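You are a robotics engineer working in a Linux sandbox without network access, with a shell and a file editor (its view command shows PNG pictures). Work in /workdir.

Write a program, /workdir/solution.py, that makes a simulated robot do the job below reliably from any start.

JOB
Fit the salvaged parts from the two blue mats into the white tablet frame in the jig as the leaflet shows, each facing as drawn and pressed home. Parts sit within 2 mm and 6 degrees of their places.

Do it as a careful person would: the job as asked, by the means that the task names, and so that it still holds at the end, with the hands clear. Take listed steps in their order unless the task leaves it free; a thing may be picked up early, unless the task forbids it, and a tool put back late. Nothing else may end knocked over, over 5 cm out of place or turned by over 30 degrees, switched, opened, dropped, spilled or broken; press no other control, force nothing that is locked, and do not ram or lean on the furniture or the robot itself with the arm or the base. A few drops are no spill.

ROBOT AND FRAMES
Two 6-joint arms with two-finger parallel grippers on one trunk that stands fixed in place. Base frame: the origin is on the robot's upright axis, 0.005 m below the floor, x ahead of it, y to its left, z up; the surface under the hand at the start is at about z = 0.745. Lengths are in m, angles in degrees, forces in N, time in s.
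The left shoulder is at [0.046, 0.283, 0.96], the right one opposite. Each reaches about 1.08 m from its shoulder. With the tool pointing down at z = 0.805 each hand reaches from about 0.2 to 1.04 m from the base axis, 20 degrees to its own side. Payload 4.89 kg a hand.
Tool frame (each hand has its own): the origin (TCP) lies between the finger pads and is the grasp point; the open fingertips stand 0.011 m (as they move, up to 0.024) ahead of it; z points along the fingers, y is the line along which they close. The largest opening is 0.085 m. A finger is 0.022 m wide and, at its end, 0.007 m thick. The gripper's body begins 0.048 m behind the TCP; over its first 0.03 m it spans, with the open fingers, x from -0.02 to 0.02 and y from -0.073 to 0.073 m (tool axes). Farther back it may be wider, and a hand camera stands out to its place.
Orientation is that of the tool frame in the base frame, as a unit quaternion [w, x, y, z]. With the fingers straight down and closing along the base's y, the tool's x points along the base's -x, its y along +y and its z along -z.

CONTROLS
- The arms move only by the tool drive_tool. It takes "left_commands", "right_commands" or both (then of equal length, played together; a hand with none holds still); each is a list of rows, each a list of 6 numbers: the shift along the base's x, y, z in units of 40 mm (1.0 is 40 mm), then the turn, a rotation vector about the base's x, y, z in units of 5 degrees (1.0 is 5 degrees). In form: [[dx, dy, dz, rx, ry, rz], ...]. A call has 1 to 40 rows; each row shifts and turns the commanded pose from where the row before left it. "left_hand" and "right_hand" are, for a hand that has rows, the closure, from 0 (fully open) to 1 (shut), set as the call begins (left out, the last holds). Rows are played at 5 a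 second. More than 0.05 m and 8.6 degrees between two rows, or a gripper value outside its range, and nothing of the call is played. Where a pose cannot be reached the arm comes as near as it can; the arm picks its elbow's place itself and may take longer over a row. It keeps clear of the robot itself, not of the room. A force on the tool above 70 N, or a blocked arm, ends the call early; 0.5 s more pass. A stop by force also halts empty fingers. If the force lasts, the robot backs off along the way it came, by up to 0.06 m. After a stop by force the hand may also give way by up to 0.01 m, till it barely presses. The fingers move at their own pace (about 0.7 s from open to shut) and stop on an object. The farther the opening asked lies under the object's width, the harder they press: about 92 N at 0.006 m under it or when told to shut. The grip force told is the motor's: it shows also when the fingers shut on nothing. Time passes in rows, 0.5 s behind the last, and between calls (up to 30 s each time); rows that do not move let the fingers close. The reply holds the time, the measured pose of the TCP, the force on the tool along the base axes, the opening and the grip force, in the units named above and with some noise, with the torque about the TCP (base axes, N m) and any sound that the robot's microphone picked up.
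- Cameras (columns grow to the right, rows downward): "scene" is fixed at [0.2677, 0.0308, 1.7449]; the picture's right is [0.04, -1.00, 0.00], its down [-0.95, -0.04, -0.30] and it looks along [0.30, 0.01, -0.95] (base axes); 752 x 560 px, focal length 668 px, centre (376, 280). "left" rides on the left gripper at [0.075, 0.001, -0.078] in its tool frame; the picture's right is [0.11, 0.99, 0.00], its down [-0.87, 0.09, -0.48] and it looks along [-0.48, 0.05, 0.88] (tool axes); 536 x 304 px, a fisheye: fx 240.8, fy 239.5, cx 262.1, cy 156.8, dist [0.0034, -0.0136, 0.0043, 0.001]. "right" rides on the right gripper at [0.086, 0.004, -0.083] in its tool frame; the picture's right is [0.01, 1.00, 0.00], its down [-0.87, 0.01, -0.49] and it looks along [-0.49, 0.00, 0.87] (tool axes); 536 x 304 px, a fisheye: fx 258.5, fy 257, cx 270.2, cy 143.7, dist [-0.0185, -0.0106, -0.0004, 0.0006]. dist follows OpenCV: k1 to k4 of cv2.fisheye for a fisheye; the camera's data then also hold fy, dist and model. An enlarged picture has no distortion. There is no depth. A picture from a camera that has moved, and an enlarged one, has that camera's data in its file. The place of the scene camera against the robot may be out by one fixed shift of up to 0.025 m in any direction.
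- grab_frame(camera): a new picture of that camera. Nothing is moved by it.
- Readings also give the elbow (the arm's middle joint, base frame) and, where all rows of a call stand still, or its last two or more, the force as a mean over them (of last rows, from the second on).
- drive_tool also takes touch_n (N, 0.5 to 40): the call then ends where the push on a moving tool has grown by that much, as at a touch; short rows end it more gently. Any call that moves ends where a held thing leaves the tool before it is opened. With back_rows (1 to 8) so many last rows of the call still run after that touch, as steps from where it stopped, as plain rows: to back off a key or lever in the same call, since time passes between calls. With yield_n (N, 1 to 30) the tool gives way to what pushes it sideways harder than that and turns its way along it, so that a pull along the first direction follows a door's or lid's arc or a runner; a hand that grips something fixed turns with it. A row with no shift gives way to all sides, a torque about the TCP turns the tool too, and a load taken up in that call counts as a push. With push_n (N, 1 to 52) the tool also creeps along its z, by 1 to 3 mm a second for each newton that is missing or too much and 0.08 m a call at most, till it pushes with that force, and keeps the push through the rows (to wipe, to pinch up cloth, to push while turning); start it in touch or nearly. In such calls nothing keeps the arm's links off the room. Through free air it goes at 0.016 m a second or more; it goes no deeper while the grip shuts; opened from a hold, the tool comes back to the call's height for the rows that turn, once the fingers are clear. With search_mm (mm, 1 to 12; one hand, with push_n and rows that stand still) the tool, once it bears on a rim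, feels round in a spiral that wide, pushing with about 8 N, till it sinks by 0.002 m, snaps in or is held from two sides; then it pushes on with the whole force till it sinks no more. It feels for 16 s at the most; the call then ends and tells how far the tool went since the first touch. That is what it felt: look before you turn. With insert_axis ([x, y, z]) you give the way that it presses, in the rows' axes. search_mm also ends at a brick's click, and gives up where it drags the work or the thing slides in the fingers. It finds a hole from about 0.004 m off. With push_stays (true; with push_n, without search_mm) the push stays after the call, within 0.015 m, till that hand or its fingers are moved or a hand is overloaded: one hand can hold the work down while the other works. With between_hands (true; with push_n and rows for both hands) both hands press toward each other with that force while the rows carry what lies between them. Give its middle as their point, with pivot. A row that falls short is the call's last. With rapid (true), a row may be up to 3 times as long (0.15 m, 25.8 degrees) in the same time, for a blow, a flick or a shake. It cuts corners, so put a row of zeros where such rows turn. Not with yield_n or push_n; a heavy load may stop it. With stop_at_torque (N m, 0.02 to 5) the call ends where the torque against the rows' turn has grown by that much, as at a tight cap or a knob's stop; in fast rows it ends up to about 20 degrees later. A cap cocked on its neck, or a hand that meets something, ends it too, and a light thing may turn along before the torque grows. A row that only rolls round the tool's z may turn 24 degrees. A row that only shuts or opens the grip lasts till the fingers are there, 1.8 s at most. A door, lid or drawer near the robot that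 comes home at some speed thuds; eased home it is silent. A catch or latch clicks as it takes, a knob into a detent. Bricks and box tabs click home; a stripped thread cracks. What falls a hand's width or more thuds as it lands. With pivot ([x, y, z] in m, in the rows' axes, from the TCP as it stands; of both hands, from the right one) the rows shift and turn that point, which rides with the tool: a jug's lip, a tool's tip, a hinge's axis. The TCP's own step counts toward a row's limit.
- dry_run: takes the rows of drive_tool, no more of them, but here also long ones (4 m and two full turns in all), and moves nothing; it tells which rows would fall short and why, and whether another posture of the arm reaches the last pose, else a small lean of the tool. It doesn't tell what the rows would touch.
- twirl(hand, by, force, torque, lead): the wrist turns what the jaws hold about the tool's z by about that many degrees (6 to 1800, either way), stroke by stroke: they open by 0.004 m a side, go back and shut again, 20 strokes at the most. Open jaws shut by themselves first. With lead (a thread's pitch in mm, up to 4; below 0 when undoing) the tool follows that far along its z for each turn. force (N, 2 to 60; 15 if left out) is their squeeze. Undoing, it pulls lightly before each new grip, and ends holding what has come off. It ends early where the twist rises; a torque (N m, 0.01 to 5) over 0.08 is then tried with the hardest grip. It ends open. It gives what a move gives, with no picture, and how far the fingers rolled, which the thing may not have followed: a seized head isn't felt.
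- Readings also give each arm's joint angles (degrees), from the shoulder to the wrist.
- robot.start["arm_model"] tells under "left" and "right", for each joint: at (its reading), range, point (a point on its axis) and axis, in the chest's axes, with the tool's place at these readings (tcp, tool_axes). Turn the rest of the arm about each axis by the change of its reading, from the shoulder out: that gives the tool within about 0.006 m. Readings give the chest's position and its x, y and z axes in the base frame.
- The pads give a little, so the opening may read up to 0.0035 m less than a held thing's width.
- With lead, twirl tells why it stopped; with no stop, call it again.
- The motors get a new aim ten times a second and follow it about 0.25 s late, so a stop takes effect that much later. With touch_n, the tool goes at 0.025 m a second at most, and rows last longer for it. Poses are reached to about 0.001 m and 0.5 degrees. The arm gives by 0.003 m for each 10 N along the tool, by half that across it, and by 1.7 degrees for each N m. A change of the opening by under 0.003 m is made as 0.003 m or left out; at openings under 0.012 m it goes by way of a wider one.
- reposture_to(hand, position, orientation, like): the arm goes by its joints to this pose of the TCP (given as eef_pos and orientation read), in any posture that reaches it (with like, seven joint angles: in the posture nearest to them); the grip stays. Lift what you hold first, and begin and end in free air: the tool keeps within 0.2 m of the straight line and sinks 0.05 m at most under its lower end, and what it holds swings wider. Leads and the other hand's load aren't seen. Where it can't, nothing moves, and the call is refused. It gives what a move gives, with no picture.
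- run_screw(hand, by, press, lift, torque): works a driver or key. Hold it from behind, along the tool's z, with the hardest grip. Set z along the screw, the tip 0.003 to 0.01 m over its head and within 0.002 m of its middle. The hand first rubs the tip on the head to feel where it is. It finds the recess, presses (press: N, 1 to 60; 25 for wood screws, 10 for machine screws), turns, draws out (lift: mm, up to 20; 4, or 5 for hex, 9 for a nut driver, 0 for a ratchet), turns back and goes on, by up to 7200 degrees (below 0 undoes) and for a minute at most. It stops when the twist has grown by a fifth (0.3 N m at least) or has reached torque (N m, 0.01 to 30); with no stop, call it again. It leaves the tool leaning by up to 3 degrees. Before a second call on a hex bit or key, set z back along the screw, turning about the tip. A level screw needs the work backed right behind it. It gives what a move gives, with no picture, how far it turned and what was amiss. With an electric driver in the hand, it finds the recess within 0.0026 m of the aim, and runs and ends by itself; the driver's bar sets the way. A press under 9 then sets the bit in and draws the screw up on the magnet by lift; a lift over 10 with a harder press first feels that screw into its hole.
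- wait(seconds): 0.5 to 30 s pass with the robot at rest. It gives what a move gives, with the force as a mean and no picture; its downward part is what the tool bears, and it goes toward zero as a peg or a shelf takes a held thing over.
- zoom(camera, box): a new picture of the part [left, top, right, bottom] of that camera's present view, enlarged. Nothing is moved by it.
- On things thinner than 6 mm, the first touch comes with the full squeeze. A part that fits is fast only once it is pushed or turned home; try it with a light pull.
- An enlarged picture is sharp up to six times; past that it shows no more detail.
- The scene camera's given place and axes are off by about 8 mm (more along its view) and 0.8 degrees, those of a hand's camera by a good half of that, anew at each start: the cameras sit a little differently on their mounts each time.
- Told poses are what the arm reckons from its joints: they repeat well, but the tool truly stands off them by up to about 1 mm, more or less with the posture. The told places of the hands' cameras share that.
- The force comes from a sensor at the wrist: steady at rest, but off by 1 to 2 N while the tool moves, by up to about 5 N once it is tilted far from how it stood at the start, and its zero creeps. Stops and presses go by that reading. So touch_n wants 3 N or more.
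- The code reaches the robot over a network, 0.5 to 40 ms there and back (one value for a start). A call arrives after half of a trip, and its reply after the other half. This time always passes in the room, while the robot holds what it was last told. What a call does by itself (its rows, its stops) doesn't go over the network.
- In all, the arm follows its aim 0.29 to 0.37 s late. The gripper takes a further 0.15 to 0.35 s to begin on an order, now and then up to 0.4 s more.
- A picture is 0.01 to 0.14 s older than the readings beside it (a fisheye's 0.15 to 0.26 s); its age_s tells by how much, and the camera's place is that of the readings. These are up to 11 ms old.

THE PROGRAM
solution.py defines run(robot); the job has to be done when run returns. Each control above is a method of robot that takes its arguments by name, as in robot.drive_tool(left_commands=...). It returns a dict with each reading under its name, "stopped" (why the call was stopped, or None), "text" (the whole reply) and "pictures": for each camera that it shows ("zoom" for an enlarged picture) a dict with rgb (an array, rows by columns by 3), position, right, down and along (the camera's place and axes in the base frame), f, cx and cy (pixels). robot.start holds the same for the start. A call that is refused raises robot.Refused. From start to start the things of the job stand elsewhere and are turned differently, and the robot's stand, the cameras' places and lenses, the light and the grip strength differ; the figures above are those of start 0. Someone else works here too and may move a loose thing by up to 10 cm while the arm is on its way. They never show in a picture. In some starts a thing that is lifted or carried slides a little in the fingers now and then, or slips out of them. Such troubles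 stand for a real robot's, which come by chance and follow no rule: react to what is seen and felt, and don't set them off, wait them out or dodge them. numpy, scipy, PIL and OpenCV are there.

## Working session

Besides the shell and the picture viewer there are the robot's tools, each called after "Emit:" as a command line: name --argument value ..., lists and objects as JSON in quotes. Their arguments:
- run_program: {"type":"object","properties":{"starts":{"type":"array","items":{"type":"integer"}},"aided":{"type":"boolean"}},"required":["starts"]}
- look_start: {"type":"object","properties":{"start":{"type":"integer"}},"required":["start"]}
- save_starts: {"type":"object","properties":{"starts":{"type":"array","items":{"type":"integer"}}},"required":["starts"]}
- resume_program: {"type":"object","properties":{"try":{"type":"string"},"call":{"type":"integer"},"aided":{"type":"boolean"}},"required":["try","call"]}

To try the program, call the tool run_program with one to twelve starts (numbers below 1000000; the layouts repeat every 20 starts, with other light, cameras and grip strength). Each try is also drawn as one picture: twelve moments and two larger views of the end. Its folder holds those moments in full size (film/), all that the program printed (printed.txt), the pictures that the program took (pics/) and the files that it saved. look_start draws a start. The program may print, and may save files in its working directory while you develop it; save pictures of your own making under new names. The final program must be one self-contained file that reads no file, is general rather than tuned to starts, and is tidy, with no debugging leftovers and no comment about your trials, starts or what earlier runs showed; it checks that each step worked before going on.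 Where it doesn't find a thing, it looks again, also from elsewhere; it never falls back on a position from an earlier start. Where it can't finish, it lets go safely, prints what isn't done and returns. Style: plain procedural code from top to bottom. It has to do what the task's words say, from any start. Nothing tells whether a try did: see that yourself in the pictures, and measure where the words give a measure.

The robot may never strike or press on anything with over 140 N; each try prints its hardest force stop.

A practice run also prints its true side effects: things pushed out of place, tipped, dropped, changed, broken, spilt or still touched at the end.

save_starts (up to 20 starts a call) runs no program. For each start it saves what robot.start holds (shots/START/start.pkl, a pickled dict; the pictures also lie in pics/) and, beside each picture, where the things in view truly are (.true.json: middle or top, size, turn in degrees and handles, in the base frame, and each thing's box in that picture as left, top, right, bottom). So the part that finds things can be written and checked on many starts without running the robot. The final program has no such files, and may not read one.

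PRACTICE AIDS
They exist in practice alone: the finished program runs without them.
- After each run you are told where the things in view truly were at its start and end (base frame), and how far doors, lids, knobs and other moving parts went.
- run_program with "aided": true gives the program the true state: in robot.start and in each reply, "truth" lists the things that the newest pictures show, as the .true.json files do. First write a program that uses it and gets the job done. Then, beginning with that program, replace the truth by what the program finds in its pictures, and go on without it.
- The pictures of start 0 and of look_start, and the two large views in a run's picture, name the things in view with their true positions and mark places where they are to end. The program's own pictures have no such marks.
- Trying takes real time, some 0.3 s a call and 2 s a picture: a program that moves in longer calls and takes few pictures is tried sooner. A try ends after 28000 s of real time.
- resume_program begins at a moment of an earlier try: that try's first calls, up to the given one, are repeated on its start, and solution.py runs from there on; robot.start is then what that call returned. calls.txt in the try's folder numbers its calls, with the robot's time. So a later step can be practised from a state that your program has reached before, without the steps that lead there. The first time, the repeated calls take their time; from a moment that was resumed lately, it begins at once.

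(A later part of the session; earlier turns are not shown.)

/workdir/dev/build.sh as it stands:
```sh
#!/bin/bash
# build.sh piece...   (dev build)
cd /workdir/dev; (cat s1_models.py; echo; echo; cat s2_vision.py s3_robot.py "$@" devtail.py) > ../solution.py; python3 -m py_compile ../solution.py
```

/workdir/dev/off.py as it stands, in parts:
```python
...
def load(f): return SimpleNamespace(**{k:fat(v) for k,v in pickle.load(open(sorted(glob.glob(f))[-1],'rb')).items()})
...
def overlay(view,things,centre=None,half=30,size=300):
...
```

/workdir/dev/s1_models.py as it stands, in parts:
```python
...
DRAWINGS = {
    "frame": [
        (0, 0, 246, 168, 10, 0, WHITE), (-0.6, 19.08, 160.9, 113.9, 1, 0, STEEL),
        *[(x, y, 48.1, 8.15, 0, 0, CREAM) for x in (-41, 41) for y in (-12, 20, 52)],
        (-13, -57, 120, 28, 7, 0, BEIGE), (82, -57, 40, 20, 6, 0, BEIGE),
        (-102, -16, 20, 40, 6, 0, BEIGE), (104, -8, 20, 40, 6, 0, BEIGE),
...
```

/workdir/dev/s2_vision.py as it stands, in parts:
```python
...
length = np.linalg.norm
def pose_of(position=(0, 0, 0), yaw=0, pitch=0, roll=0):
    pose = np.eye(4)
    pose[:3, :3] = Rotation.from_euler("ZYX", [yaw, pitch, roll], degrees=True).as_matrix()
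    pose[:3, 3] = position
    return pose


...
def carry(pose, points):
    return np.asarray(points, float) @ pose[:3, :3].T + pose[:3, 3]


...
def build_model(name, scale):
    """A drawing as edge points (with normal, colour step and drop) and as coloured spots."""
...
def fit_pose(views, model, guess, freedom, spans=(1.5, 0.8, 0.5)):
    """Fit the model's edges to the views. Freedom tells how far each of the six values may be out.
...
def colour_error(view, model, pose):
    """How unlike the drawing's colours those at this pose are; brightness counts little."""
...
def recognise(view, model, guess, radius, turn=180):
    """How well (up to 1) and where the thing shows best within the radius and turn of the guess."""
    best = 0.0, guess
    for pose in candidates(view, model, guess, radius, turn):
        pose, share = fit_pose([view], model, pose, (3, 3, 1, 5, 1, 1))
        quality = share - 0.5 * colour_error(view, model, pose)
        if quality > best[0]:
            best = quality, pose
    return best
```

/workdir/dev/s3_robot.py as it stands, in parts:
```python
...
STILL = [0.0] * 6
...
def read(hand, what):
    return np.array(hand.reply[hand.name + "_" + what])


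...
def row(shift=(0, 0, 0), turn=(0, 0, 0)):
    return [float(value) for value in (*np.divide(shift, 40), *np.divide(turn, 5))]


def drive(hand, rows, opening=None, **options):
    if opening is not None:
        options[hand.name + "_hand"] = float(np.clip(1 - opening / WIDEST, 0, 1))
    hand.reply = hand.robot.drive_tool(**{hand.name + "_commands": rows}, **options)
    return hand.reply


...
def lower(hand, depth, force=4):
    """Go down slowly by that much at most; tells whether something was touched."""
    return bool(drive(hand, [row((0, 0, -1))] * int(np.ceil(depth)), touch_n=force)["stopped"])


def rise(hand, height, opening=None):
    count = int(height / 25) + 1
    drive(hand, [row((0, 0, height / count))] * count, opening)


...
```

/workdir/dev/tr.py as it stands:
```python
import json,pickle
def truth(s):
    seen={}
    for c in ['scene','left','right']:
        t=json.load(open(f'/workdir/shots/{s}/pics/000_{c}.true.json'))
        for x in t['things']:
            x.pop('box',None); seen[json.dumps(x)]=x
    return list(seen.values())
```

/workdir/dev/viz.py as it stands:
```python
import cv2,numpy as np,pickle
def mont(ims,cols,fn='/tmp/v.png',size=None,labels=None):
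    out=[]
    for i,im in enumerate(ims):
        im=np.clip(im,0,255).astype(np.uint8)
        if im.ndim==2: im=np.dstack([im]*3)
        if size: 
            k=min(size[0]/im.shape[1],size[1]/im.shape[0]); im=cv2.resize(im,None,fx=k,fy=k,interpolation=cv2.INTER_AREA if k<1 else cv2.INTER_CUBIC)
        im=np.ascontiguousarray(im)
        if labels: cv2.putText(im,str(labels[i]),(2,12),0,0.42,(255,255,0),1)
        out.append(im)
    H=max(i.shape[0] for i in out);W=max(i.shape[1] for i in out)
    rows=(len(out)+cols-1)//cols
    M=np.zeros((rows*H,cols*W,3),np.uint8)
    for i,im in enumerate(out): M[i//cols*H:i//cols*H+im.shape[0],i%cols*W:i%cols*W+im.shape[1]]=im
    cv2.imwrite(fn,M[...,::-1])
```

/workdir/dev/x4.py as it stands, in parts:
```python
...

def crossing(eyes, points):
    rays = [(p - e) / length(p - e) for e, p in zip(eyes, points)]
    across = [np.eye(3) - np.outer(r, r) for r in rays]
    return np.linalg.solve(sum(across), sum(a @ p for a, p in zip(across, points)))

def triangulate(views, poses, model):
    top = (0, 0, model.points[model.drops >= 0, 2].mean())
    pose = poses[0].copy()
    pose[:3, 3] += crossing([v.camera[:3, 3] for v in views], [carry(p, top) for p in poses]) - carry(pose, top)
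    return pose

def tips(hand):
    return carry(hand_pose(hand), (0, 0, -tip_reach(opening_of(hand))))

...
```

Emit:
resume_program --try "013_start9" --call 114

```text
start 9: the program ran to its end; ended at 234 s after 16 calls; force stops 0; side effects: tb charge is still touched; picture: runs/015_start9/film.png
truly, at the start (base frame, m): flat tablet battery middle [0.628, 0.412, 0.758], turned -113.0 degrees; flat tablet battery middle [0.615, 0.318, 0.758], turned -89.0 degrees; black tablet speaker middle [0.593, -0.194, 0.758], turned 41.0 degrees; black tablet speaker middle [0.433, 0.452, 0.758], turned -86.0 degrees; green main board middle [0.51, 0.378, 0.758], turned 55.0 degrees; teal charging board middle [0.426, 0.389, 0.757], turned -158.0 degrees; long shield can middle [0.527, -0.192, 0.756], turned -57.0 degrees; square shield can middle [0.529, -0.257, 0.756], turned -113.0 degrees; orange flex link middle [0.458, -0.213, 0.756], turned 96.0 degrees; white headphone jack middle [0.399, -0.224, 0.758], turned 119.0 degrees; gold aerial block middle [0.541, -0.318, 0.757], turned 114.0 degrees; camera module middle [0.47, -0.305, 0.758], turned 105.0 degrees; red buzzer motor middle [0.411, -0.301, 0.758], turned 104.0 degrees; narrow blue board middle [0.608, -0.297, 0.757], turned -87.0 degrees; grey side key middle [0.416, 0.328, 0.758], turned -97.0 degrees; blue parts mat middle [0.5, -0.261, 0.75], turned -82.0 degrees
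truly, at the end (base frame, m): flat tablet battery middle [0.615, 0.318, 0.758], turned -89.0 degrees; black tablet speaker middle [0.593, -0.194, 0.758], turned 41.0 degrees; black tablet speaker middle [0.433, 0.452, 0.758], turned -86.0 degrees; teal charging board middle [0.507, -0.022, 0.761], turned -93.0 degrees; long shield can middle [0.527, -0.192, 0.756], turned -57.0 degrees; square shield can middle [0.529, -0.257, 0.756], turned -113.0 degrees; orange flex link middle [0.458, -0.213, 0.756], turned 96.0 degrees; white headphone jack middle [0.399, -0.224, 0.758], turned 119.0 degrees; gold aerial block middle [0.541, -0.318, 0.757], turned 114.0 degrees; camera module middle [0.47, -0.305, 0.758], turned 105.0 degrees; red buzzer motor middle [0.411, -0.301, 0.758], turned 104.0 degrees; narrow blue board middle [0.608, -0.297, 0.757], turned -87.0 degrees; grey side key middle [0.416, 0.328, 0.758], turned -97.0 degrees; bare tablet frame middle [0.567, 0.056, 0.76], turned -93.0 degrees; white battery middle [0.444, -0.481, 0.758], turned -96.0 degrees; green parts mat middle [0.505, -0.488, 0.75], turned -96.0 degrees
step (-1, 0.5) [505.9 -21.8 786.5] [ 2.   0.  11.5] 
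step (-1, 0.5) [504.9 -21.4 786.3] [ 6.3 -1.7 12.9] 
step (-1, 0.5) [503.5 -20.5 786.9] [ 6.1 -2.2  9.9] 
step (-1, 0.5) [501.8 -19.6 786.3] [ 6.4 -1.8 11.2] 
step (1, -0.5) [502.  -19.8 786.3] [ 2.4 -0.1 13.4] 
step (1, -0.5) [502.3 -20.2 786.3] [-1.9  1.4 12.8] 
step (1, -0.5) [503.  -20.7 786.6] [-6.2  4.8 13.8] 
step (1, -0.5) [504.2 -21.3 786.4] [-7.3  4.  11.9] 
step (0, 1) [504.6 -20.9 786.4] [-6.3 -0.9 10.8] 
step (0, 1) [504.6 -20.6 786.3] [-5.2 -4.4 10.5] 
step (0, 1) [505.6 -19.3 786.4] [-4.7 -6.2 11.7] 
step (0, -1) [505.6 -19.4 786.4] [-4.9 -3.4 12.3] 
step (0, -1) [505.7 -19.9 786.5] [-5.4  2.4 11.3] 
step (0, -1) [505.8 -20.8 786.3] [-4.2  7.  11.1] 
17.3, 90.4, -35.9]
right_elbow: [-0.037, -0.3411, 1.3661]
left joints allow a turn about the tool's z of: [290.0, -50.0]
the left tool went since the first touch: [-0.0001, 0.0018, 0.0001]
chest position: [-0.0001, -0.0001, 0.96]
chest axes: [[1.0, 0.0, 0.0003], [0.0, 1.0, 0.0], [-0.0003, 0.0, 1.0]]
search [505.5 -18.8 786.8] [-6.8 -1.8  9.9]
```

```bash
cd /workdir/dev; cat > x5.py <<'E'

def run(robot):
    hand = SimpleNamespace(robot=robot, name="left", reply=robot.start)
    def say(tag):
        r = hand.reply
        print(tag, np.round(1000 * read(hand, "eef_pos"), 1), read(hand, "force"), read(hand, "wrist_torque"), "SNAP" * ("heard" in r["text"]))
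        return "heard" in r["text"]
    for f in (20, 30, 40, 52):
        drive(hand, [STILL] * 6, push_n=f)
        if say("push %d" % f): return
        for i in range(2):
            s = np.rint(read(hand, "force")[:2] / 2.7)
            drive(hand, [row((*s, 0))] + [STILL] * 4, push_n=f)
            if say("step %s" % (s,)): return
    for s in ((0, 14), (0, -28), (0, 14)):
        rise(hand, 30)
        drive(hand, [row((*s, 0)), STILL])
        lower(hand, 15)
        if say("touch"): return
        drive(hand, [STILL] * 8, push_n=50)
        if say("end"): return
E
./build.sh x5.py
```

```text
(no output)
```

Emit:
resume_program --try "013_start9" --call 114

```text
start 9: the program ran to its end; ended at 210 s after 7 calls; force stops 0; side effects: tb charge is still touched; picture: runs/016_start9/film.png
truly, at the start (base frame, m): flat tablet battery middle [0.628, 0.412, 0.758], turned -113.0 degrees; flat tablet battery middle [0.615, 0.318, 0.758], turned -89.0 degrees; black tablet speaker middle [0.593, -0.194, 0.758], turned 41.0 degrees; black tablet speaker middle [0.433, 0.452, 0.758], turned -86.0 degrees; green main board middle [0.51, 0.378, 0.758], turned 55.0 degrees; teal charging board middle [0.426, 0.389, 0.757], turned -158.0 degrees; long shield can middle [0.527, -0.192, 0.756], turned -57.0 degrees; square shield can middle [0.529, -0.257, 0.756], turned -113.0 degrees; orange flex link middle [0.458, -0.213, 0.756], turned 96.0 degrees; white headphone jack middle [0.399, -0.224, 0.758], turned 119.0 degrees; gold aerial block middle [0.541, -0.318, 0.757], turned 114.0 degrees; camera module middle [0.47, -0.305, 0.758], turned 105.0 degrees; red buzzer motor middle [0.411, -0.301, 0.758], turned 104.0 degrees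; narrow blue board middle [0.608, -0.297, 0.757], turned -87.0 degrees; grey side key middle [0.416, 0.328, 0.758], turned -97.0 degrees; blue parts mat middle [0.5, -0.261, 0.75], turned -82.0 degrees
truly, at the end (base frame, m): flat tablet battery middle [0.615, 0.318, 0.758], turned -89.0 degrees; black tablet speaker middle [0.593, -0.194, 0.758], turned 41.0 degrees; black tablet speaker middle [0.433, 0.452, 0.758], turned -86.0 degrees; teal charging board middle [0.506, -0.022, 0.76], turned -93.0 degrees; long shield can middle [0.527, -0.192, 0.756], turned -57.0 degrees; square shield can middle [0.529, -0.257, 0.756], turned -113.0 degrees; orange flex link middle [0.458, -0.213, 0.756], turned 96.0 degrees; white headphone jack middle [0.399, -0.224, 0.758], turned 119.0 degrees; gold aerial block middle [0.541, -0.318, 0.757], turned 114.0 degrees; camera module middle [0.47, -0.305, 0.758], turned 105.0 degrees; red buzzer motor middle [0.411, -0.301, 0.758], turned 104.0 degrees; narrow blue board middle [0.608, -0.297, 0.757], turned -87.0 degrees; grey side key middle [0.416, 0.328, 0.758], turned -97.0 degrees; bare tablet frame middle [0.566, 0.055, 0.76], turned -93.0 degrees; white battery middle [0.444, -0.481, 0.758], turned -96.0 degrees; green parts mat middle [0.505, -0.488, 0.75], turned -96.0 degrees
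push 20 [506.9 -22.3 786.2] [-2.9  3.2 18.8] [-0.01 -0.05  0.02] 
step [-1.  1.] [506.7 -22.2 786.2] [ 0.   1.7 20.5] [-0.03 -0.04  0.03] 
step [0. 1.] [506.8 -21.9 786.2] [-0.8 -0.2 20.6] [-0.07 -0.08  0.03] 
push 30 [506.8 -21.9 786. ] [-2.9  1.1 30.1] [-0.05  0.    0.08] 
step [-1.  0.] [506.4 -21.6 785.9] [-0.4  0.  29.3] [-0.08 -0.1   0.04] 
step [-0.  0.] [506.3 -21.4 785.9] [-0.2  0.  29.3] [-0.07 -0.08  0.03] 
push 40 [506.2 -21.7 784.9] [-2.7  0.7 38.9] [-0.02  0.01  0.05] SNAP
```

```bash
cd /workdir/dev; cat > t6.py <<'E'
exec(open('off.py').read())
ims=[];lab=[]
d=load('../runs/013_start34/k*hover_camera*');m=build_model('camera module',d.scale)
ims.append(overlay(d.views[1],[(m,d.pose)],None,14,320))
d=load('../runs/013_start34/k*released_camera*')
for v,p in zip(d.views,d.poses): ims.append(overlay(v,[(m,p)],np.array([0,0,2.]),14,320))
d=load('../runs/013_start9/k*hover_square*');m=build_model('square shield can',d.scale)
ims.append(overlay(d.views[1],[(m,d.pose)],None,18,320))
d=load('../runs/013_start9/k*pressed_square*')
for v,p in zip(d.views,d.poses): ims.append(overlay(v,[(m,p)],np.array([0,0,2.]),18,320))
for s,n in ((9,'flex link'),(9,'narrow board'),(34,'charging board'),(9,'buzzer motor')):
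    d=load(f'../runs/013_start{s}/k*hover_{n[:4]}*');m=build_model(n,d.scale)
    ims.append(overlay(d.views[1],[(m,d.pose)],None,m.size.max()*0.6+5,320))
mont(ims,4)
E
python3 t6.py; grep -A42 "===== camera" ../runs/013_start34/log.txt | tail -29 | cut -c1-140
```

```text
605 840    . r 18  [694.  188.2 811.8] [ 0.2 -0.2  0.9] w 11.5 g 22 
606 840 frame 0.996 <0.23 0.36 0.03 | -0.17 -0.03 0.06>
607 842    . r 4  [696.2 187.9 796.8] [ 0.  -0.3  1.1] w 11.5 g 22 
608 842 frame 0.979 <0.10 -0.05 0.28 | -0.01 -0.02 -0.04>
609 842 hover 0.786 <0.87 -0.43 0.01 | 0.18 0.07 0.01> grip 21.5
610 843    . r 3  [696.6 188.8 796. ] [0.  0.1 1. ] w 11.5 g 22 
611 846    . r 12 {'touch_n': 4} [696.9 188.9 788.4] [-0.3  0.1  1.5] w 11.5 g 22 stopped in row 10 (right hand): the force on the tool chan
611 846 landed <0.23 0.65 -0.62 | -0.16 0.07 0.04> tips 2.595
612 850    . r 19 {'push_n': 4} [695.9 188.2 787.9] [ 0.  -0.6  3.5] w 11.5 g 22 
612 850 stirred <0.23 -0.59 -1.10 | -0.16 0.07 0.04> tips 2.123
613 852    . r 1 {'right_hand': 0.82} [696.4 189.  786.3] [ 0.1 -0.1  0.9] w 15.5 g 0 
614 852    . r 1  [696.1 188.8 809.9] [ 0.2 -0.2  0.3] w 15.5 g 0 
615 854    . r 10 {'right_hand': 0.0} [723.1 189.9 824.8] [-0.3  0.4 -0.2] w 85.3 g 0 right hand out of reach, approached as far as the arm 
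616 854 frame 0.997 <-1.76 2.40 -0.56 | -0.65 0.11 -0.14>
617 854   view 0.748 <0.39 -2.57 0.35 | 2.94 0.80 -0.57>
618 856    . r 11 {'right_hand': 0.0} [719.6 190.8 826.9] [-0.2  0.6 -0.2] w 85.3 g 0 right hand out of reach, approached as far as the arm 
619 856 frame 0.997 <0.30 0.57 -0.40 | 0.07 -0.19 0.19>
620 856   view 0.711 <0.39 -2.68 0.42 | 3.82 0.85 -0.55>
621 858    . r 6 {'right_hand': 0.0} [716.3 180.5 847.2] [-0.1  0.2  0.7] w 85.3 g 0 
622 858 frame 1.000 <-0.70 -0.15 0.56 | -0.02 0.09 -0.05>
623 858   view 0.700 <0.56 -2.63 0.33 | 4.79 0.74 -0.48>
624 858 released <0.33 -2.64 0.70 | 2.94 0.80 -0.57> pairs z [-1.083 1.747 0.580] [[[0.697 0.189 0.765] -146.000 14 [0.760 0.769]]]
625 860    . r 4 {'right_hand': 1.0} [697.2 188.7 798.9] [0.1 0.2 0.4] w 0.0 g 63 
626 860    . r 1 {'right_hand': 1.0} [697.4 188.7 799.3] [0.  0.3 0.4] w 0.0 g 63 
627 863    . r 14 {'touch_n': 4} [697.4 188.8 791.8] [-0.3  0.2  1.7] w 0.0 g 63 stopped in row 12 (right hand): the force on the tool chang
627 863 top 0.14 
628 865    . r 3 {'push_n': 4} [697.4 188.9 791.5] [-0.6  0.1  4.3] w 0.0 g 63 
628 865   bear -0.16 
629 866    . r 3 {'push_n': 4} [699.7 190.6 791. ] [-0.1  0.   3.4] w 0.0 g 63 
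```

View /tmp/v.png

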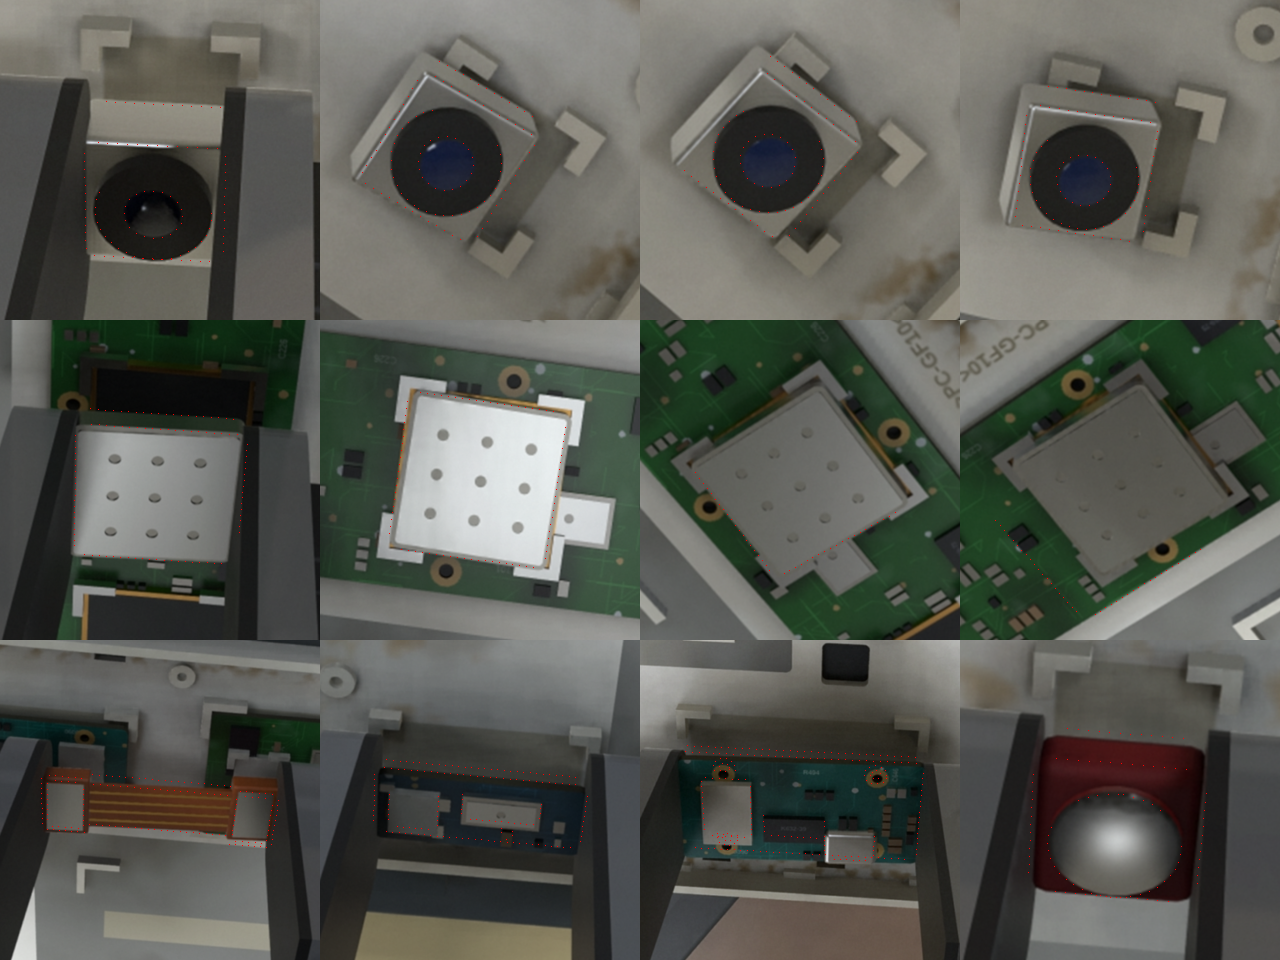

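```bash
cd /workdir/runs; ls 002_start1/pics | head -30 | tr '\n' ' '; python3 - <<'E'
import re
for s in (9,11,22,34):
    o=''
    for l in open(f'/workdir/runs/013_start{s}/log.txt'):
        if '=====' in l: n=l.split()[3][:4]
        if ' landed ' in l:
            p=re.findall(r'-?\d+\.\d+',l);o+='%s(%.1f,%.1f)%.1f '%(n,float(p[0]),float(p[1]),float(p[-1]))
    print(o)
E
cd ../dev; python3 - <<'E'
from viz import mont
import cv2,glob
fs=sorted(glob.glob('/workdir/runs/002_start1/pics/*zoom*.png'))
print(len(fs))
mont([cv2.imread(f)[...,::-1] for f in fs[:6]],3,size=(430,400))
E
```

```text
000_left.json 000_left.png 000_right.json 000_right.png 000_scene.json 000_scene.png 001_zoom.json 001_zoom.png 002_zoom.json 002_zoom.png 003_zoom.json 003_zoom.png 004_zoom.json 004_zoom.png 005_zoom.json 005_zoom.png 006_zoom.json 006_zoom.png 007_zoom.json 007_zoom.png 008_zoom.json 008_zoom.png 009_zoom.json 009_zoom.png 010_zoom.json 010_zoom.png 012_right.json 012_right.png char(0.5,0.0)2.2 main(0.1,0.8)2.4 squa(-0.3,0.1)1.6 long(0.1,0.2)1.5 flex(-0.1,0.3)2.0 head(-0.5,0.4)1.9 side(0.5,-0.0)6.2 came(-0.4,-0.0)4.3 aeri(-0.2,-0.1)2.0 buzz(0.6,-0.2)2.2 narr(0.1,0.2)2.2 spea(0.8,0.2)2.6 spea(-1.0,0.1)3.0 batt(-0.2,0.0)1.7 batt(-0.2,0.1)0.4 
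char(0.6,-0.3)1.9 main(0.4,0.7)1.9 squa(-1.0,-0.4)1.4 long(0.3,-0.2)1.5 flex(-0.1,0.4)1.8 head(0.2,0.1)3.2 side(0.3,-0.1)1.6 came(0.2,0.3)3.5 aeri(-0.7,-1.0)1.5 buzz(-0.6,-0.0)1.6 narr(0.4,0.5)2.1 spea(-0.1,0.1)1.7 spea(-0.1,0.4)2.1 batt(0.2,-0.1)-0.1 batt(-0.2,0.3)1.7 
char(0.1,-0.6)2.3 main(0.2,-0.7)2.9 squa(0.3,0.0)1.1 long(-0.3,0.6)1.3 flex(0.2,0.0)2.0 head(0.1,0.4)3.0 side(0.0,0.0)0.0 came(-0.2,0.1)-0.8 aeri(0.3,-0.6)0.6 buzz(0.1,0.4)2.3 narr(0.3,-0.5)2.0 spea(-0.7,0.2)2.3 spea(0.0,-0.0)2.3 batt(-0.2,-0.1)1.0 batt(0.0,-0.2)1.3 
char(-0.6,0.1)0.8 main(-0.0,-0.1)1.9 squa(-0.0,-0.8)1.3 long(0.0,-0.2)1.5 flex(-0.1,0.4)0.9 head(-0.0,0.7)3.1 side(-0.4,0.1)1.2 came(0.2,0.7)2.6 aeri(-0.0,-0.1)0.3 buzz(0.8,-0.3)0.9 narr(0.2,-0.3)0.4 spea(-0.1,0.4)2.6 spea(0.2,0.8)2.6 batt(0.1,0.2)0.2 batt(-0.2,-0.3)1.7 
10
```

View /tmp/v.png

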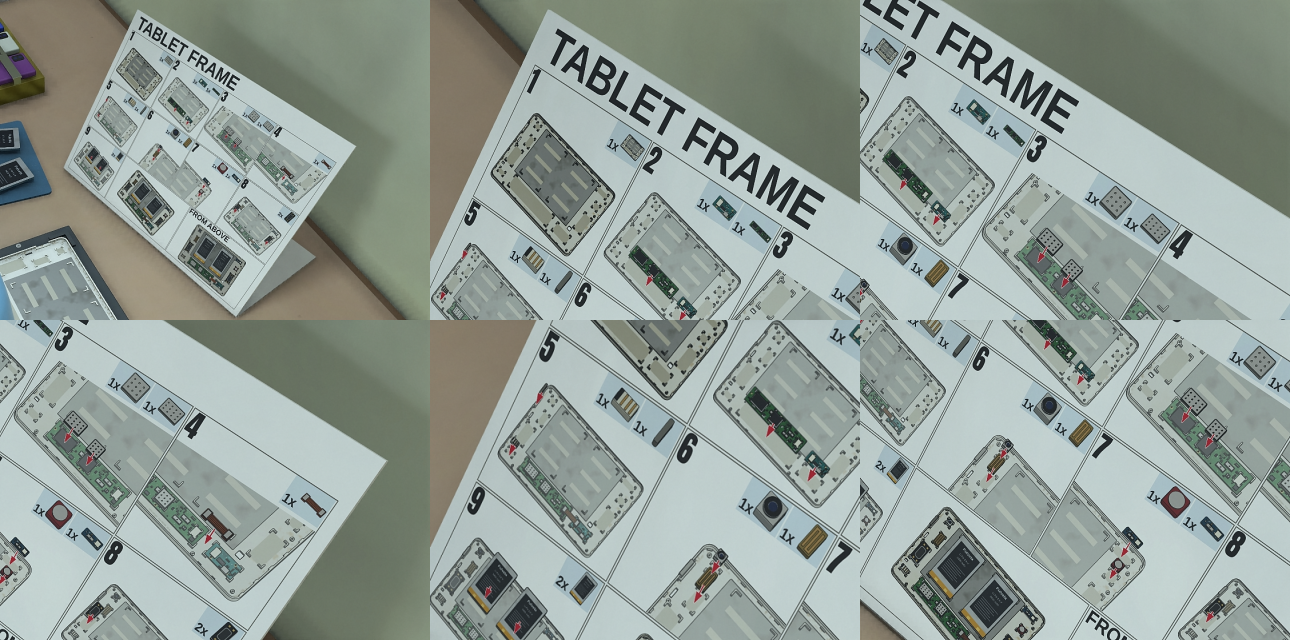

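```bash
cd /workdir/dev; sed -i 's/fit_pose(\[view\], model, pose, (3, 3, 1, 5, 1, 1))/fit_pose([view], model, pose, (3, 3, 2, 5, 1, 1))/' s2_vision.py; cat > t9.py <<'E'
exec(open('off.py').read())
from collections import defaultdict
from multiprocessing import Pool
def one(s):
    R=defaultdict(list)
    for f in sorted(glob.glob(f'../runs/013_start{s}/k*pick_*')):
        d=load(f);n=f.split('pick_')[1][:-4].replace('_',' ');m=build_model(n,d.scale)
        for i,v in enumerate(d.views):
            q,p=recognise(v,m,d.pose,12,180 if i==0 else 5);ce=colour_error(v,m,p)
            R[n,'pick%d'%i].append((q,ce,length((p-d.pose)[:2,3])))
    for f in sorted(glob.glob(f'../runs/013_start{s}/k*[se][se]ed_*')):
        d=load(f);n=f.split('ed_',1)[1][:-4].replace('_',' ');m=build_model(n,d.scale);v=d.views[0]
        q,p=recognise(v,m,pose_of((0,0,0.8)),10,180);ce=colour_error(v,m,p)
        e=v.camera[:3,3];c=e+(p[:3,3]-e)*(0.8-e[2])/(p[2,3]-e[2])
        R[n,'in'].append((q,ce,length(c[:2])))
    for f in sorted(glob.glob(f'../runs/013_start{s}/k*hover_*')):
        d=load(f);n=f.split('hover_')[1][:-4].replace('_',' ');m=build_model(n,d.scale);v=d.views[1]
        q,p=recognise(v,m,d.guess,6,3);ce=colour_error(v,m,p)
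        e=v.camera[:3,3];c=e+(p[:3,3]-e)*(d.guess[2,3]-e[2])/(p[2,3]-e[2])
        R[n,'hov'].append((q,ce,*(d.tool[:3,:2].T@(c-d.guess[:3,3]))))
    return R
cv2.setNumThreads(1)
A=defaultdict(list)
for R in Pool(2).map(one,(9,11,22,34)):
    for k in R: A[k]+=R[k]
for n in DRAWINGS:
    if n=='frame':continue
    print('%-8s'%n[:8],' | '.join('%s q%.2f c%.2f d%.1f'%(k,np.min(A[n,k],0)[0],*np.max(A[n,k],0)[1:3]) for k in('pick0','pick1','in')),'| hov',' '.join('%.2f(%.1f,%.1f)'%(a[0],a[2],a[3]) for a in A[n,'hov'][:5]))
E
OMP_NUM_THREADS=1 OPENBLAS_NUM_THREADS=1 python3 t9.py; cat ../runs/013_start*/log.txt | awk '$3=="frame"{print $4}' | sort -n | head -8 | tr '\n' ' '
```

```text
main boa pick0 q0.88 c0.22 d0.1 | pick1 q0.89 c0.21 d0.4 | in q0.86 c0.24 d0.2 | hov 0.83(1.2,0.7) 0.77(1.6,-0.5) 0.87(-0.2,-0.8) 0.88(2.1,0.2)
charging pick0 q0.82 c0.26 d0.2 | pick1 q0.79 c0.30 d0.7 | in q0.80 c0.32 d0.4 | hov 0.76(0.1,-0.1) 0.74(-0.2,-0.4) 0.79(0.2,-0.5) 0.69(1.9,-0.7)
long shi pick0 q0.96 c0.09 d0.2 | pick1 q0.93 c0.14 d0.7 | in q0.86 c0.10 d0.3 | hov 0.40(-2.1,-0.5) 0.83(-1.1,-0.1) 0.47(-1.3,-5.8) 0.38(-2.1,0.4)
square s pick0 q0.91 c0.17 d0.2 | pick1 q0.90 c0.18 d0.7 | in q0.78 c0.10 d0.4 | hov 0.84(0.0,-0.1) 0.89(-0.7,-0.6) 0.96(0.3,-0.2) 0.95(-0.3,-0.6)
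flex lin pick0 q0.74 c0.26 d0.2 | pick1 q0.68 c0.30 d1.1 | in q0.81 c0.25 d0.3 | hov 0.61(-0.2,-0.1) 0.46(-0.1,0.0) 0.48(-0.6,-0.3) 0.59(1.1,-0.0)
headphon pick0 q0.77 c0.15 d0.2 | pick1 q0.90 c0.11 d0.4 | in q0.79 c0.14 d0.3 | hov 0.60(0.5,1.1) 0.37(0.2,-0.4) 0.51(-0.0,-0.9) 0.45(-0.3,-1.4)
side key pick0 q0.98 c0.03 d0.2 | pick1 q0.92 c0.17 d0.9 | in q0.97 c0.04 d0.9 | hov 0.74(-0.0,-0.5) 0.66(-3.1,-0.4) 0.65(-0.4,-1.6) 0.68(0.4,-0.9)
camera m pick0 q0.94 c0.09 d0.3 | pick1 q0.78 c0.15 d1.3 | in q0.75 c0.11 d2.4 | hov 0.85(-0.3,-0.3) 0.88(0.3,-0.1) 0.75(0.0,-0.1) 0.70(0.8,-0.6)
aerial b pick0 q0.94 c0.11 d0.1 | pick1 q0.91 c0.18 d0.6 | in q0.85 c0.20 d0.4 | hov 0.81(-0.0,0.1) 0.80(0.3,-0.1) 0.83(0.1,-0.4) 0.80(0.7,-0.3)
buzzer m pick0 q0.86 c0.17 d0.1 | pick1 q0.71 c0.20 d0.5 | in q0.91 c0.19 d0.4 | hov 0.73(-0.2,-0.0) 0.65(0.4,-0.1) 0.49(0.3,0.1) 0.55(1.5,-0.3)
narrow b pick0 q0.86 c0.20 d0.3 | pick1 q0.74 c0.29 d0.3 | in q0.79 c0.32 d0.5 | hov 0.75(0.8,-0.0) 0.75(0.6,-0.4) 0.80(0.4,-0.6) 0.79(1.5,-0.6)
speaker  pick0 q0.97 c0.06 d0.1 | pick1 q0.92 c0.08 d0.5 | in q0.94 c0.06 d0.6 | hov 0.82(-0.5,0.0) 0.89(0.1,0.3) 0.84(-0.2,0.0) 0.82(0.1,-0.2) 0.90(0.2,-0.3)
battery  pick0 q0.92 c0.16 d0.2 | pick1 q0.93 c0.14 d0.5 | in q0.91 c0.16 d0.4 | hov 0.89(0.5,-0.0) 0.90(-0.4,-0.0) 0.87(0.5,-0.1) 0.92(-0.1,0.0) 0.87(0.3,-0.5)
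0.871 0.876 0.916 0.927 0.928 0.930 0.931 0.936 
```

```bash
cd /workdir/dev; cat > t6.py <<'E'
exec(open('off.py').read())
src=open('x4.py').read();exec(src[src.index('def crossing'):src.index('def tips')])
for s in (9,11,22,34):
    o=''
    for f in sorted(glob.glob(f'../runs/013_start{s}/k*ed_[sb][pa][et]*')):
        d=load(f);n=f.split('ed_',1)[1][:-4];m=build_model(n,d.scale)
        g=triangulate(d.views,d.poses,m);r=[]
        for vs,ps in ((d.views,d.poses),(d.views[1:],d.poses[1:])):
            p,sh=fit_pose(vs,m,triangulate(vs,ps,m),(2,2,2,3,5,5),(1,0.6,0.4));r.append(carry(p,m.corners)[:,2].max())
        o+='%s%s %.1f/%.1f/%.1f  '%(n[0],f.split('_')[2][:2],g[2,3],*r)
    print(o)
E
python3 t6.py
```

```text
sre 0.6/0.5/0.5  sru 0.1/0.2/0.1  spr 0.3/0.3/0.2  sre 0.7/0.8/0.8  sru 0.5/0.5/0.5  spr -0.0/0.1/0.1  bre 0.1/0.3/0.2  bpr -0.0/0.3/0.2  bre -0.1/0.4/0.2  bpr -0.3/0.3/0.4  
sre 0.2/0.2/0.1  spr 0.2/0.3/0.2  sre 0.7/0.7/0.6  sru -0.3/-0.2/-0.3  spr 0.2/0.3/0.1  bre 0.1/0.3/0.3  bpr -0.1/0.3/0.2  bre -0.2/0.6/0.2  bpr 0.2/0.4/0.4  
sre 1.3/1.6/1.6  sru 0.1/0.2/0.2  spr 0.2/0.2/0.1  sre 0.5/0.7/0.7  spr -0.1/0.1/-0.2  bre 0.0/0.2/0.2  bpr 0.2/0.3/0.2  bre 0.1/0.3/0.2  bpr -0.0/0.2/0.3  
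sre 1.2/1.4/1.3  sru 0.6/0.6/0.5  sru 0.2/0.2/0.2  spr 0.2/0.3/0.2  sre 0.9/1.0/1.0  sru 1.0/1.0/1.0  sru 0.7/1.1/1.1  spr -0.1/-0.1/-0.0  bre 0.3/0.5/0.4  bpr 0.3/0.5/0.4  bre 0.2/0.5/0.5  bpr 0.2/0.6/0.4  
```

```bash
cd /workdir/dev && ls -la && cat build.sh && cat s1_models.py
```

```text
total 184164
drwxr-xr-x 2 agent agent      4096 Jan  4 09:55 .
drwxr-xr-x 8 agent agent      4096 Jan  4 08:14 ..
-rw-r--r-- 1 agent agent 136456802 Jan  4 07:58 L5.pkl
-rw-r--r-- 1 agent agent  51913227 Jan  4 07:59 PP.pkl
-rw-r--r-- 1 agent agent      2552 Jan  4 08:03 PW.pkl
-rw-r--r-- 1 agent agent      2225 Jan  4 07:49 base.py
-rwxr-xr-x 1 agent agent       195 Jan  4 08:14 build.sh
-rw-r--r-- 1 agent agent      2445 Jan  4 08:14 devtail.py
-rw-r--r-- 1 agent agent       842 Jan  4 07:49 e1.py
-rw-r--r-- 1 agent agent      2210 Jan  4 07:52 e2.py
-rw-r--r-- 1 agent agent      1573 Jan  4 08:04 e3.py
-rw-r--r-- 1 agent agent       634 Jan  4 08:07 e4.py
-rw-r--r-- 1 agent agent      2421 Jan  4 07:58 fit2.py
-rw-r--r-- 1 agent agent      3370 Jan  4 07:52 fitframe.py
-rw-r--r-- 1 agent agent      2816 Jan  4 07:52 frame0.pkl
-rw-r--r-- 1 agent agent      2788 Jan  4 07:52 geo.py
-rw-r--r-- 1 agent agent      1813 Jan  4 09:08 off.py
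-rw-r--r-- 1 agent agent      3199 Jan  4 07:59 parts1.py
-rw-r--r-- 1 agent agent      2075 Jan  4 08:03 parts2.py
-rw-r--r-- 1 agent agent      1508 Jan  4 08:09 q.py
-rw-r--r-- 1 agent agent      4310 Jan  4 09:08 s1_models.py
-rw-r--r-- 1 agent agent     14815 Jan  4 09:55 s2_vision.py
-rw-r--r-- 1 agent agent      5952 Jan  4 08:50 s3_robot.py
-rw-r--r-- 1 agent agent      5791 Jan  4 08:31 s4_survey.py
-rw-r--r-- 1 agent agent      1492 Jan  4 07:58 seats.py
-rw-r--r-- 1 agent agent      1201 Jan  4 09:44 sm.py
-rw-r--r-- 1 agent agent      1327 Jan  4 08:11 t1.py
-rw-r--r-- 1 agent agent      1528 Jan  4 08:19 t2.py
-rw-r--r-- 1 agent agent       486 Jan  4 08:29 t3.py
-rw-r--r-- 1 agent agent       392 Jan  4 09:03 t4.py
-rw-r--r-- 1 agent agent      1965 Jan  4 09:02 t5.py
-rw-r--r-- 1 agent agent       608 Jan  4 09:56 t6.py
-rw-r--r-- 1 agent agent       778 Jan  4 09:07 t7.py
-rw-r--r-- 1 agent agent       589 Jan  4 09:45 t8.py
-rw-r--r-- 1 agent agent      1594 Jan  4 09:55 t9.py
-rw-r--r-- 1 agent agent       270 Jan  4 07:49 tr.py
-rw-r--r-- 1 agent agent       800 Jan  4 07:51 viz.py
-rw-r--r-- 1 agent agent      1382 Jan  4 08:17 x1.py
-rw-r--r-- 1 agent agent      7527 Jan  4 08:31 x2.py
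-rw-r--r-- 1 agent agent      5794 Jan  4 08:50 x3.py
-rw-r--r-- 1 agent agent     10345 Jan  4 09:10 x4.py
-rw-r--r-- 1 agent agent       852 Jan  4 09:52 x5.py
#!/bin/bash
# build.sh piece...   (dev build)
cd /workdir/dev; (cat s1_models.py; echo; echo; cat s2_vision.py s3_robot.py "$@" devtail.py) > ../solution.py; python3 -m py_compile ../solution.py
"""Fit the salvaged parts from the two blue mats into the tablet frame, in the leaflet's order.

Lengths are in mm and angles in degrees. A pose is a 4 x 4 matrix into the base frame.
"""
import itertools
from types import SimpleNamespace

import cv2
import numpy as np
from scipy.optimize import least_squares
from scipy.spatial.transform import Rotation

# ---------------------------------------------------------------- what the things look like

WHITE, BEIGE, STEEL, SILVER = (200, 200, 196), (165, 163, 142), (128, 130, 134), (175, 175, 170)
GREY, DARK, BLACK = (125, 122, 120), (62, 62, 64), (45, 45, 47)
GOLD, BRASS, YELLOW, ORANGE = (195, 155, 70), (130, 105, 52), (205, 155, 45), (175, 98, 58)
RED, GREEN, TEAL, NAVY, LENS = (115, 40, 38), (55, 110, 62), (45, 105, 112), (45, 72, 100), (25, 30, 65)
CREAM, GILT = (185, 183, 162), (190, 150, 70)
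SHINY = (SILVER, GILT)


def mirrored(x, y, dx, dy, *rest):
    """The same patch at x +- dx and y +- dy."""
    return [(x + a, y + b, *rest) for a in {-dx, dx} for b in {-dy, dy}]


# A drawing lists patches (x, y, width, length, corner radius, height, colour) in painting order,
# the outline first, facing as in the leaflet's view from above. The true size is measured.
DRAWINGS = {
    "frame": [
        (0, 0, 246, 168, 10, 0, WHITE), (-0.6, 19.08, 160.9, 113.9, 1, 0, STEEL),
        *[(x, y, 48.1, 8.15, 0, 0, CREAM) for x in (-41, 41) for y in (-12, 20, 52)],
        (-13, -57, 120, 28, 7, 0, BEIGE), (82, -57, 40, 20, 6, 0, BEIGE),
        (-102, -16, 20, 40, 6, 0, BEIGE), (104, -8, 20, 40, 6, 0, BEIGE),
        (-103, -61, 16, 9.6, 4, 0, BEIGE), (-93, 30, 12, 24, 4.5, 0, BEIGE),
        (-99, 66, 11, 11, 4, 0, BEIGE), (96, 68, 26, 10, 4, 0, BEIGE), (104, 38, 13, 13, 4.5, 0, BEIGE),
        (88.86, -35.9, 7.65, 7.65, 1, 0, DARK), (-114.56, 17.93, 2.6, 11.95, 0, 0, DARK),
        (-112.04, -43.9, 5.65, 3.68, 0, 0, DARK)],
    "main board": [
        (0, 0, 120, 28, 1, 1.6, GREEN), (33.25, 2.6, 11.8, 5.7, 0, 2.4, SILVER),
        (27, -5.5, 12.2, 5.7, 0, 2.4, SILVER), (39.1, -6.6, 5, 4.3, 0, 2.4, SILVER),
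        *mirrored(-38, 0, 11.9, 7.9, 5.4, 5.4, 0, 3.8, WHITE),
        *mirrored(0, 0, 7.9, 7.9, 5.4, 5.4, 0, 3.8, WHITE),
        *mirrored(51, 0, 3.7, 5.7, 3.8, 3.8, 0, 3.8, WHITE),
        (-38, 0, 26.8, 18.8, 0, 2.8, GOLD), (-38, 0, 25.2, 17.2, 0, 2.8, DARK),
        (0, 0, 18.8, 18.8, 0, 2.8, GOLD), (0, 0, 17.2, 17.2, 0, 2.8, DARK), (51, 0, 8, 12, 0, 2.8, WHITE)],
    "charging board": [
        (0, 0, 40, 20, 1, 1.6, TEAL),
        *[(x, y, size, size, size / 2, 1.6, colour) for size, colour in ((3.6, GOLD), (1.7, BLACK))
          for x, y in ((12.4, 7.3), (-12.4, 7.3), (-12.4, -7.3))],
        (-0.8, -3.1, 10.2, 4.9, 0, 2.5, DARK), (8.5, -6.6, 8.4, 6.6, 1, 2.5, SILVER), (-12, 0, 8, 12, 0, 2.8, WHITE)],
    "long shield can": [(0, 0, 26, 18, 1, 2.6, SILVER)],
    "square shield can": [(0, 0, 18, 18, 1, 2.6, SILVER)],
    "flex link": [
        (0, 0, 40, 9, 0, 2.4, ORANGE), *mirrored(0, 0, 16, 0, 8, 12, 0, 2.9, ORANGE),
        *mirrored(0, 0, 16, 0, 6.1, 10.1, 0, 3, SILVER)],
    "headphone jack": [
        (0, 0, 16, 9.5, 0.5, 5.25, WHITE), (-6.4, 0, 2.8, 8.4, 0, 5.3, BLACK),
        *[(x, 0, 1.5, 8, 0, 5.3, GOLD) for x in (-2, 2, 5.5)]],
    "side key": [(0, 0, 4.2, 21, 1.2, 5.4, GREY)],
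    "camera module": [(0, 0, 10.6, 10.6, 0.3, 4.9, SILVER), (0, 0, 8.8, 8.8, 4.4, 6, BLACK),
                      (0, 0, 4.4, 4.4, 2.2, 6.2, LENS)],
    "aerial block": [
        (0, 0, 12, 24, 1, 3.6, BRASS), (-3.5, 0.5, 2.1, 20, 0, 3.6, GILT), (0, 0, 2.1, 21, 0, 3.6, GILT),
        (3.5, -0.5, 2.1, 20, 0, 3.6, GILT), (-1.75, 9.5, 5.6, 2, 0, 3.6, GILT), (1.75, -9.5, 5.6, 2, 0, 3.6, GILT)],
    "buzzer motor": [(0, 0, 13, 13, 1.5, 3.6, RED), (0, 0, 10, 10, 5, 5.25, SILVER)],
    "narrow board": [
        (0, 0, 26, 10, 1, 1.5, NAVY), (-2.7, -1.2, 9.6, 4.4, 0, 2.4, SILVER),
        (-3.65, 3, 1.4, 2.3, 0, 1.9, GOLD), (8, 0, 6, 6, 0, 2.65, WHITE)],
    "speaker": [
        (0, 0, 20, 40, 2, 5, BLACK), *mirrored(0, 0, 4, 16, 3.1, 3.1, 0, 5, GOLD),
        (0, 0, 13.1, 24, 4, 5, GREY), (0, 0, 10.6, 21.1, 3, 5, DARK)],
    "battery": [
        (0, 0, 56, 100, 2, 4, WHITE), (0, 5, 46, 70, 1, 4, DARK), (0, -45, 56, 10, 0, 4, YELLOW),
        *mirrored(0, -45.5, 12, 0, 6, 5, 0, 4, (225, 195, 110))],
}
```

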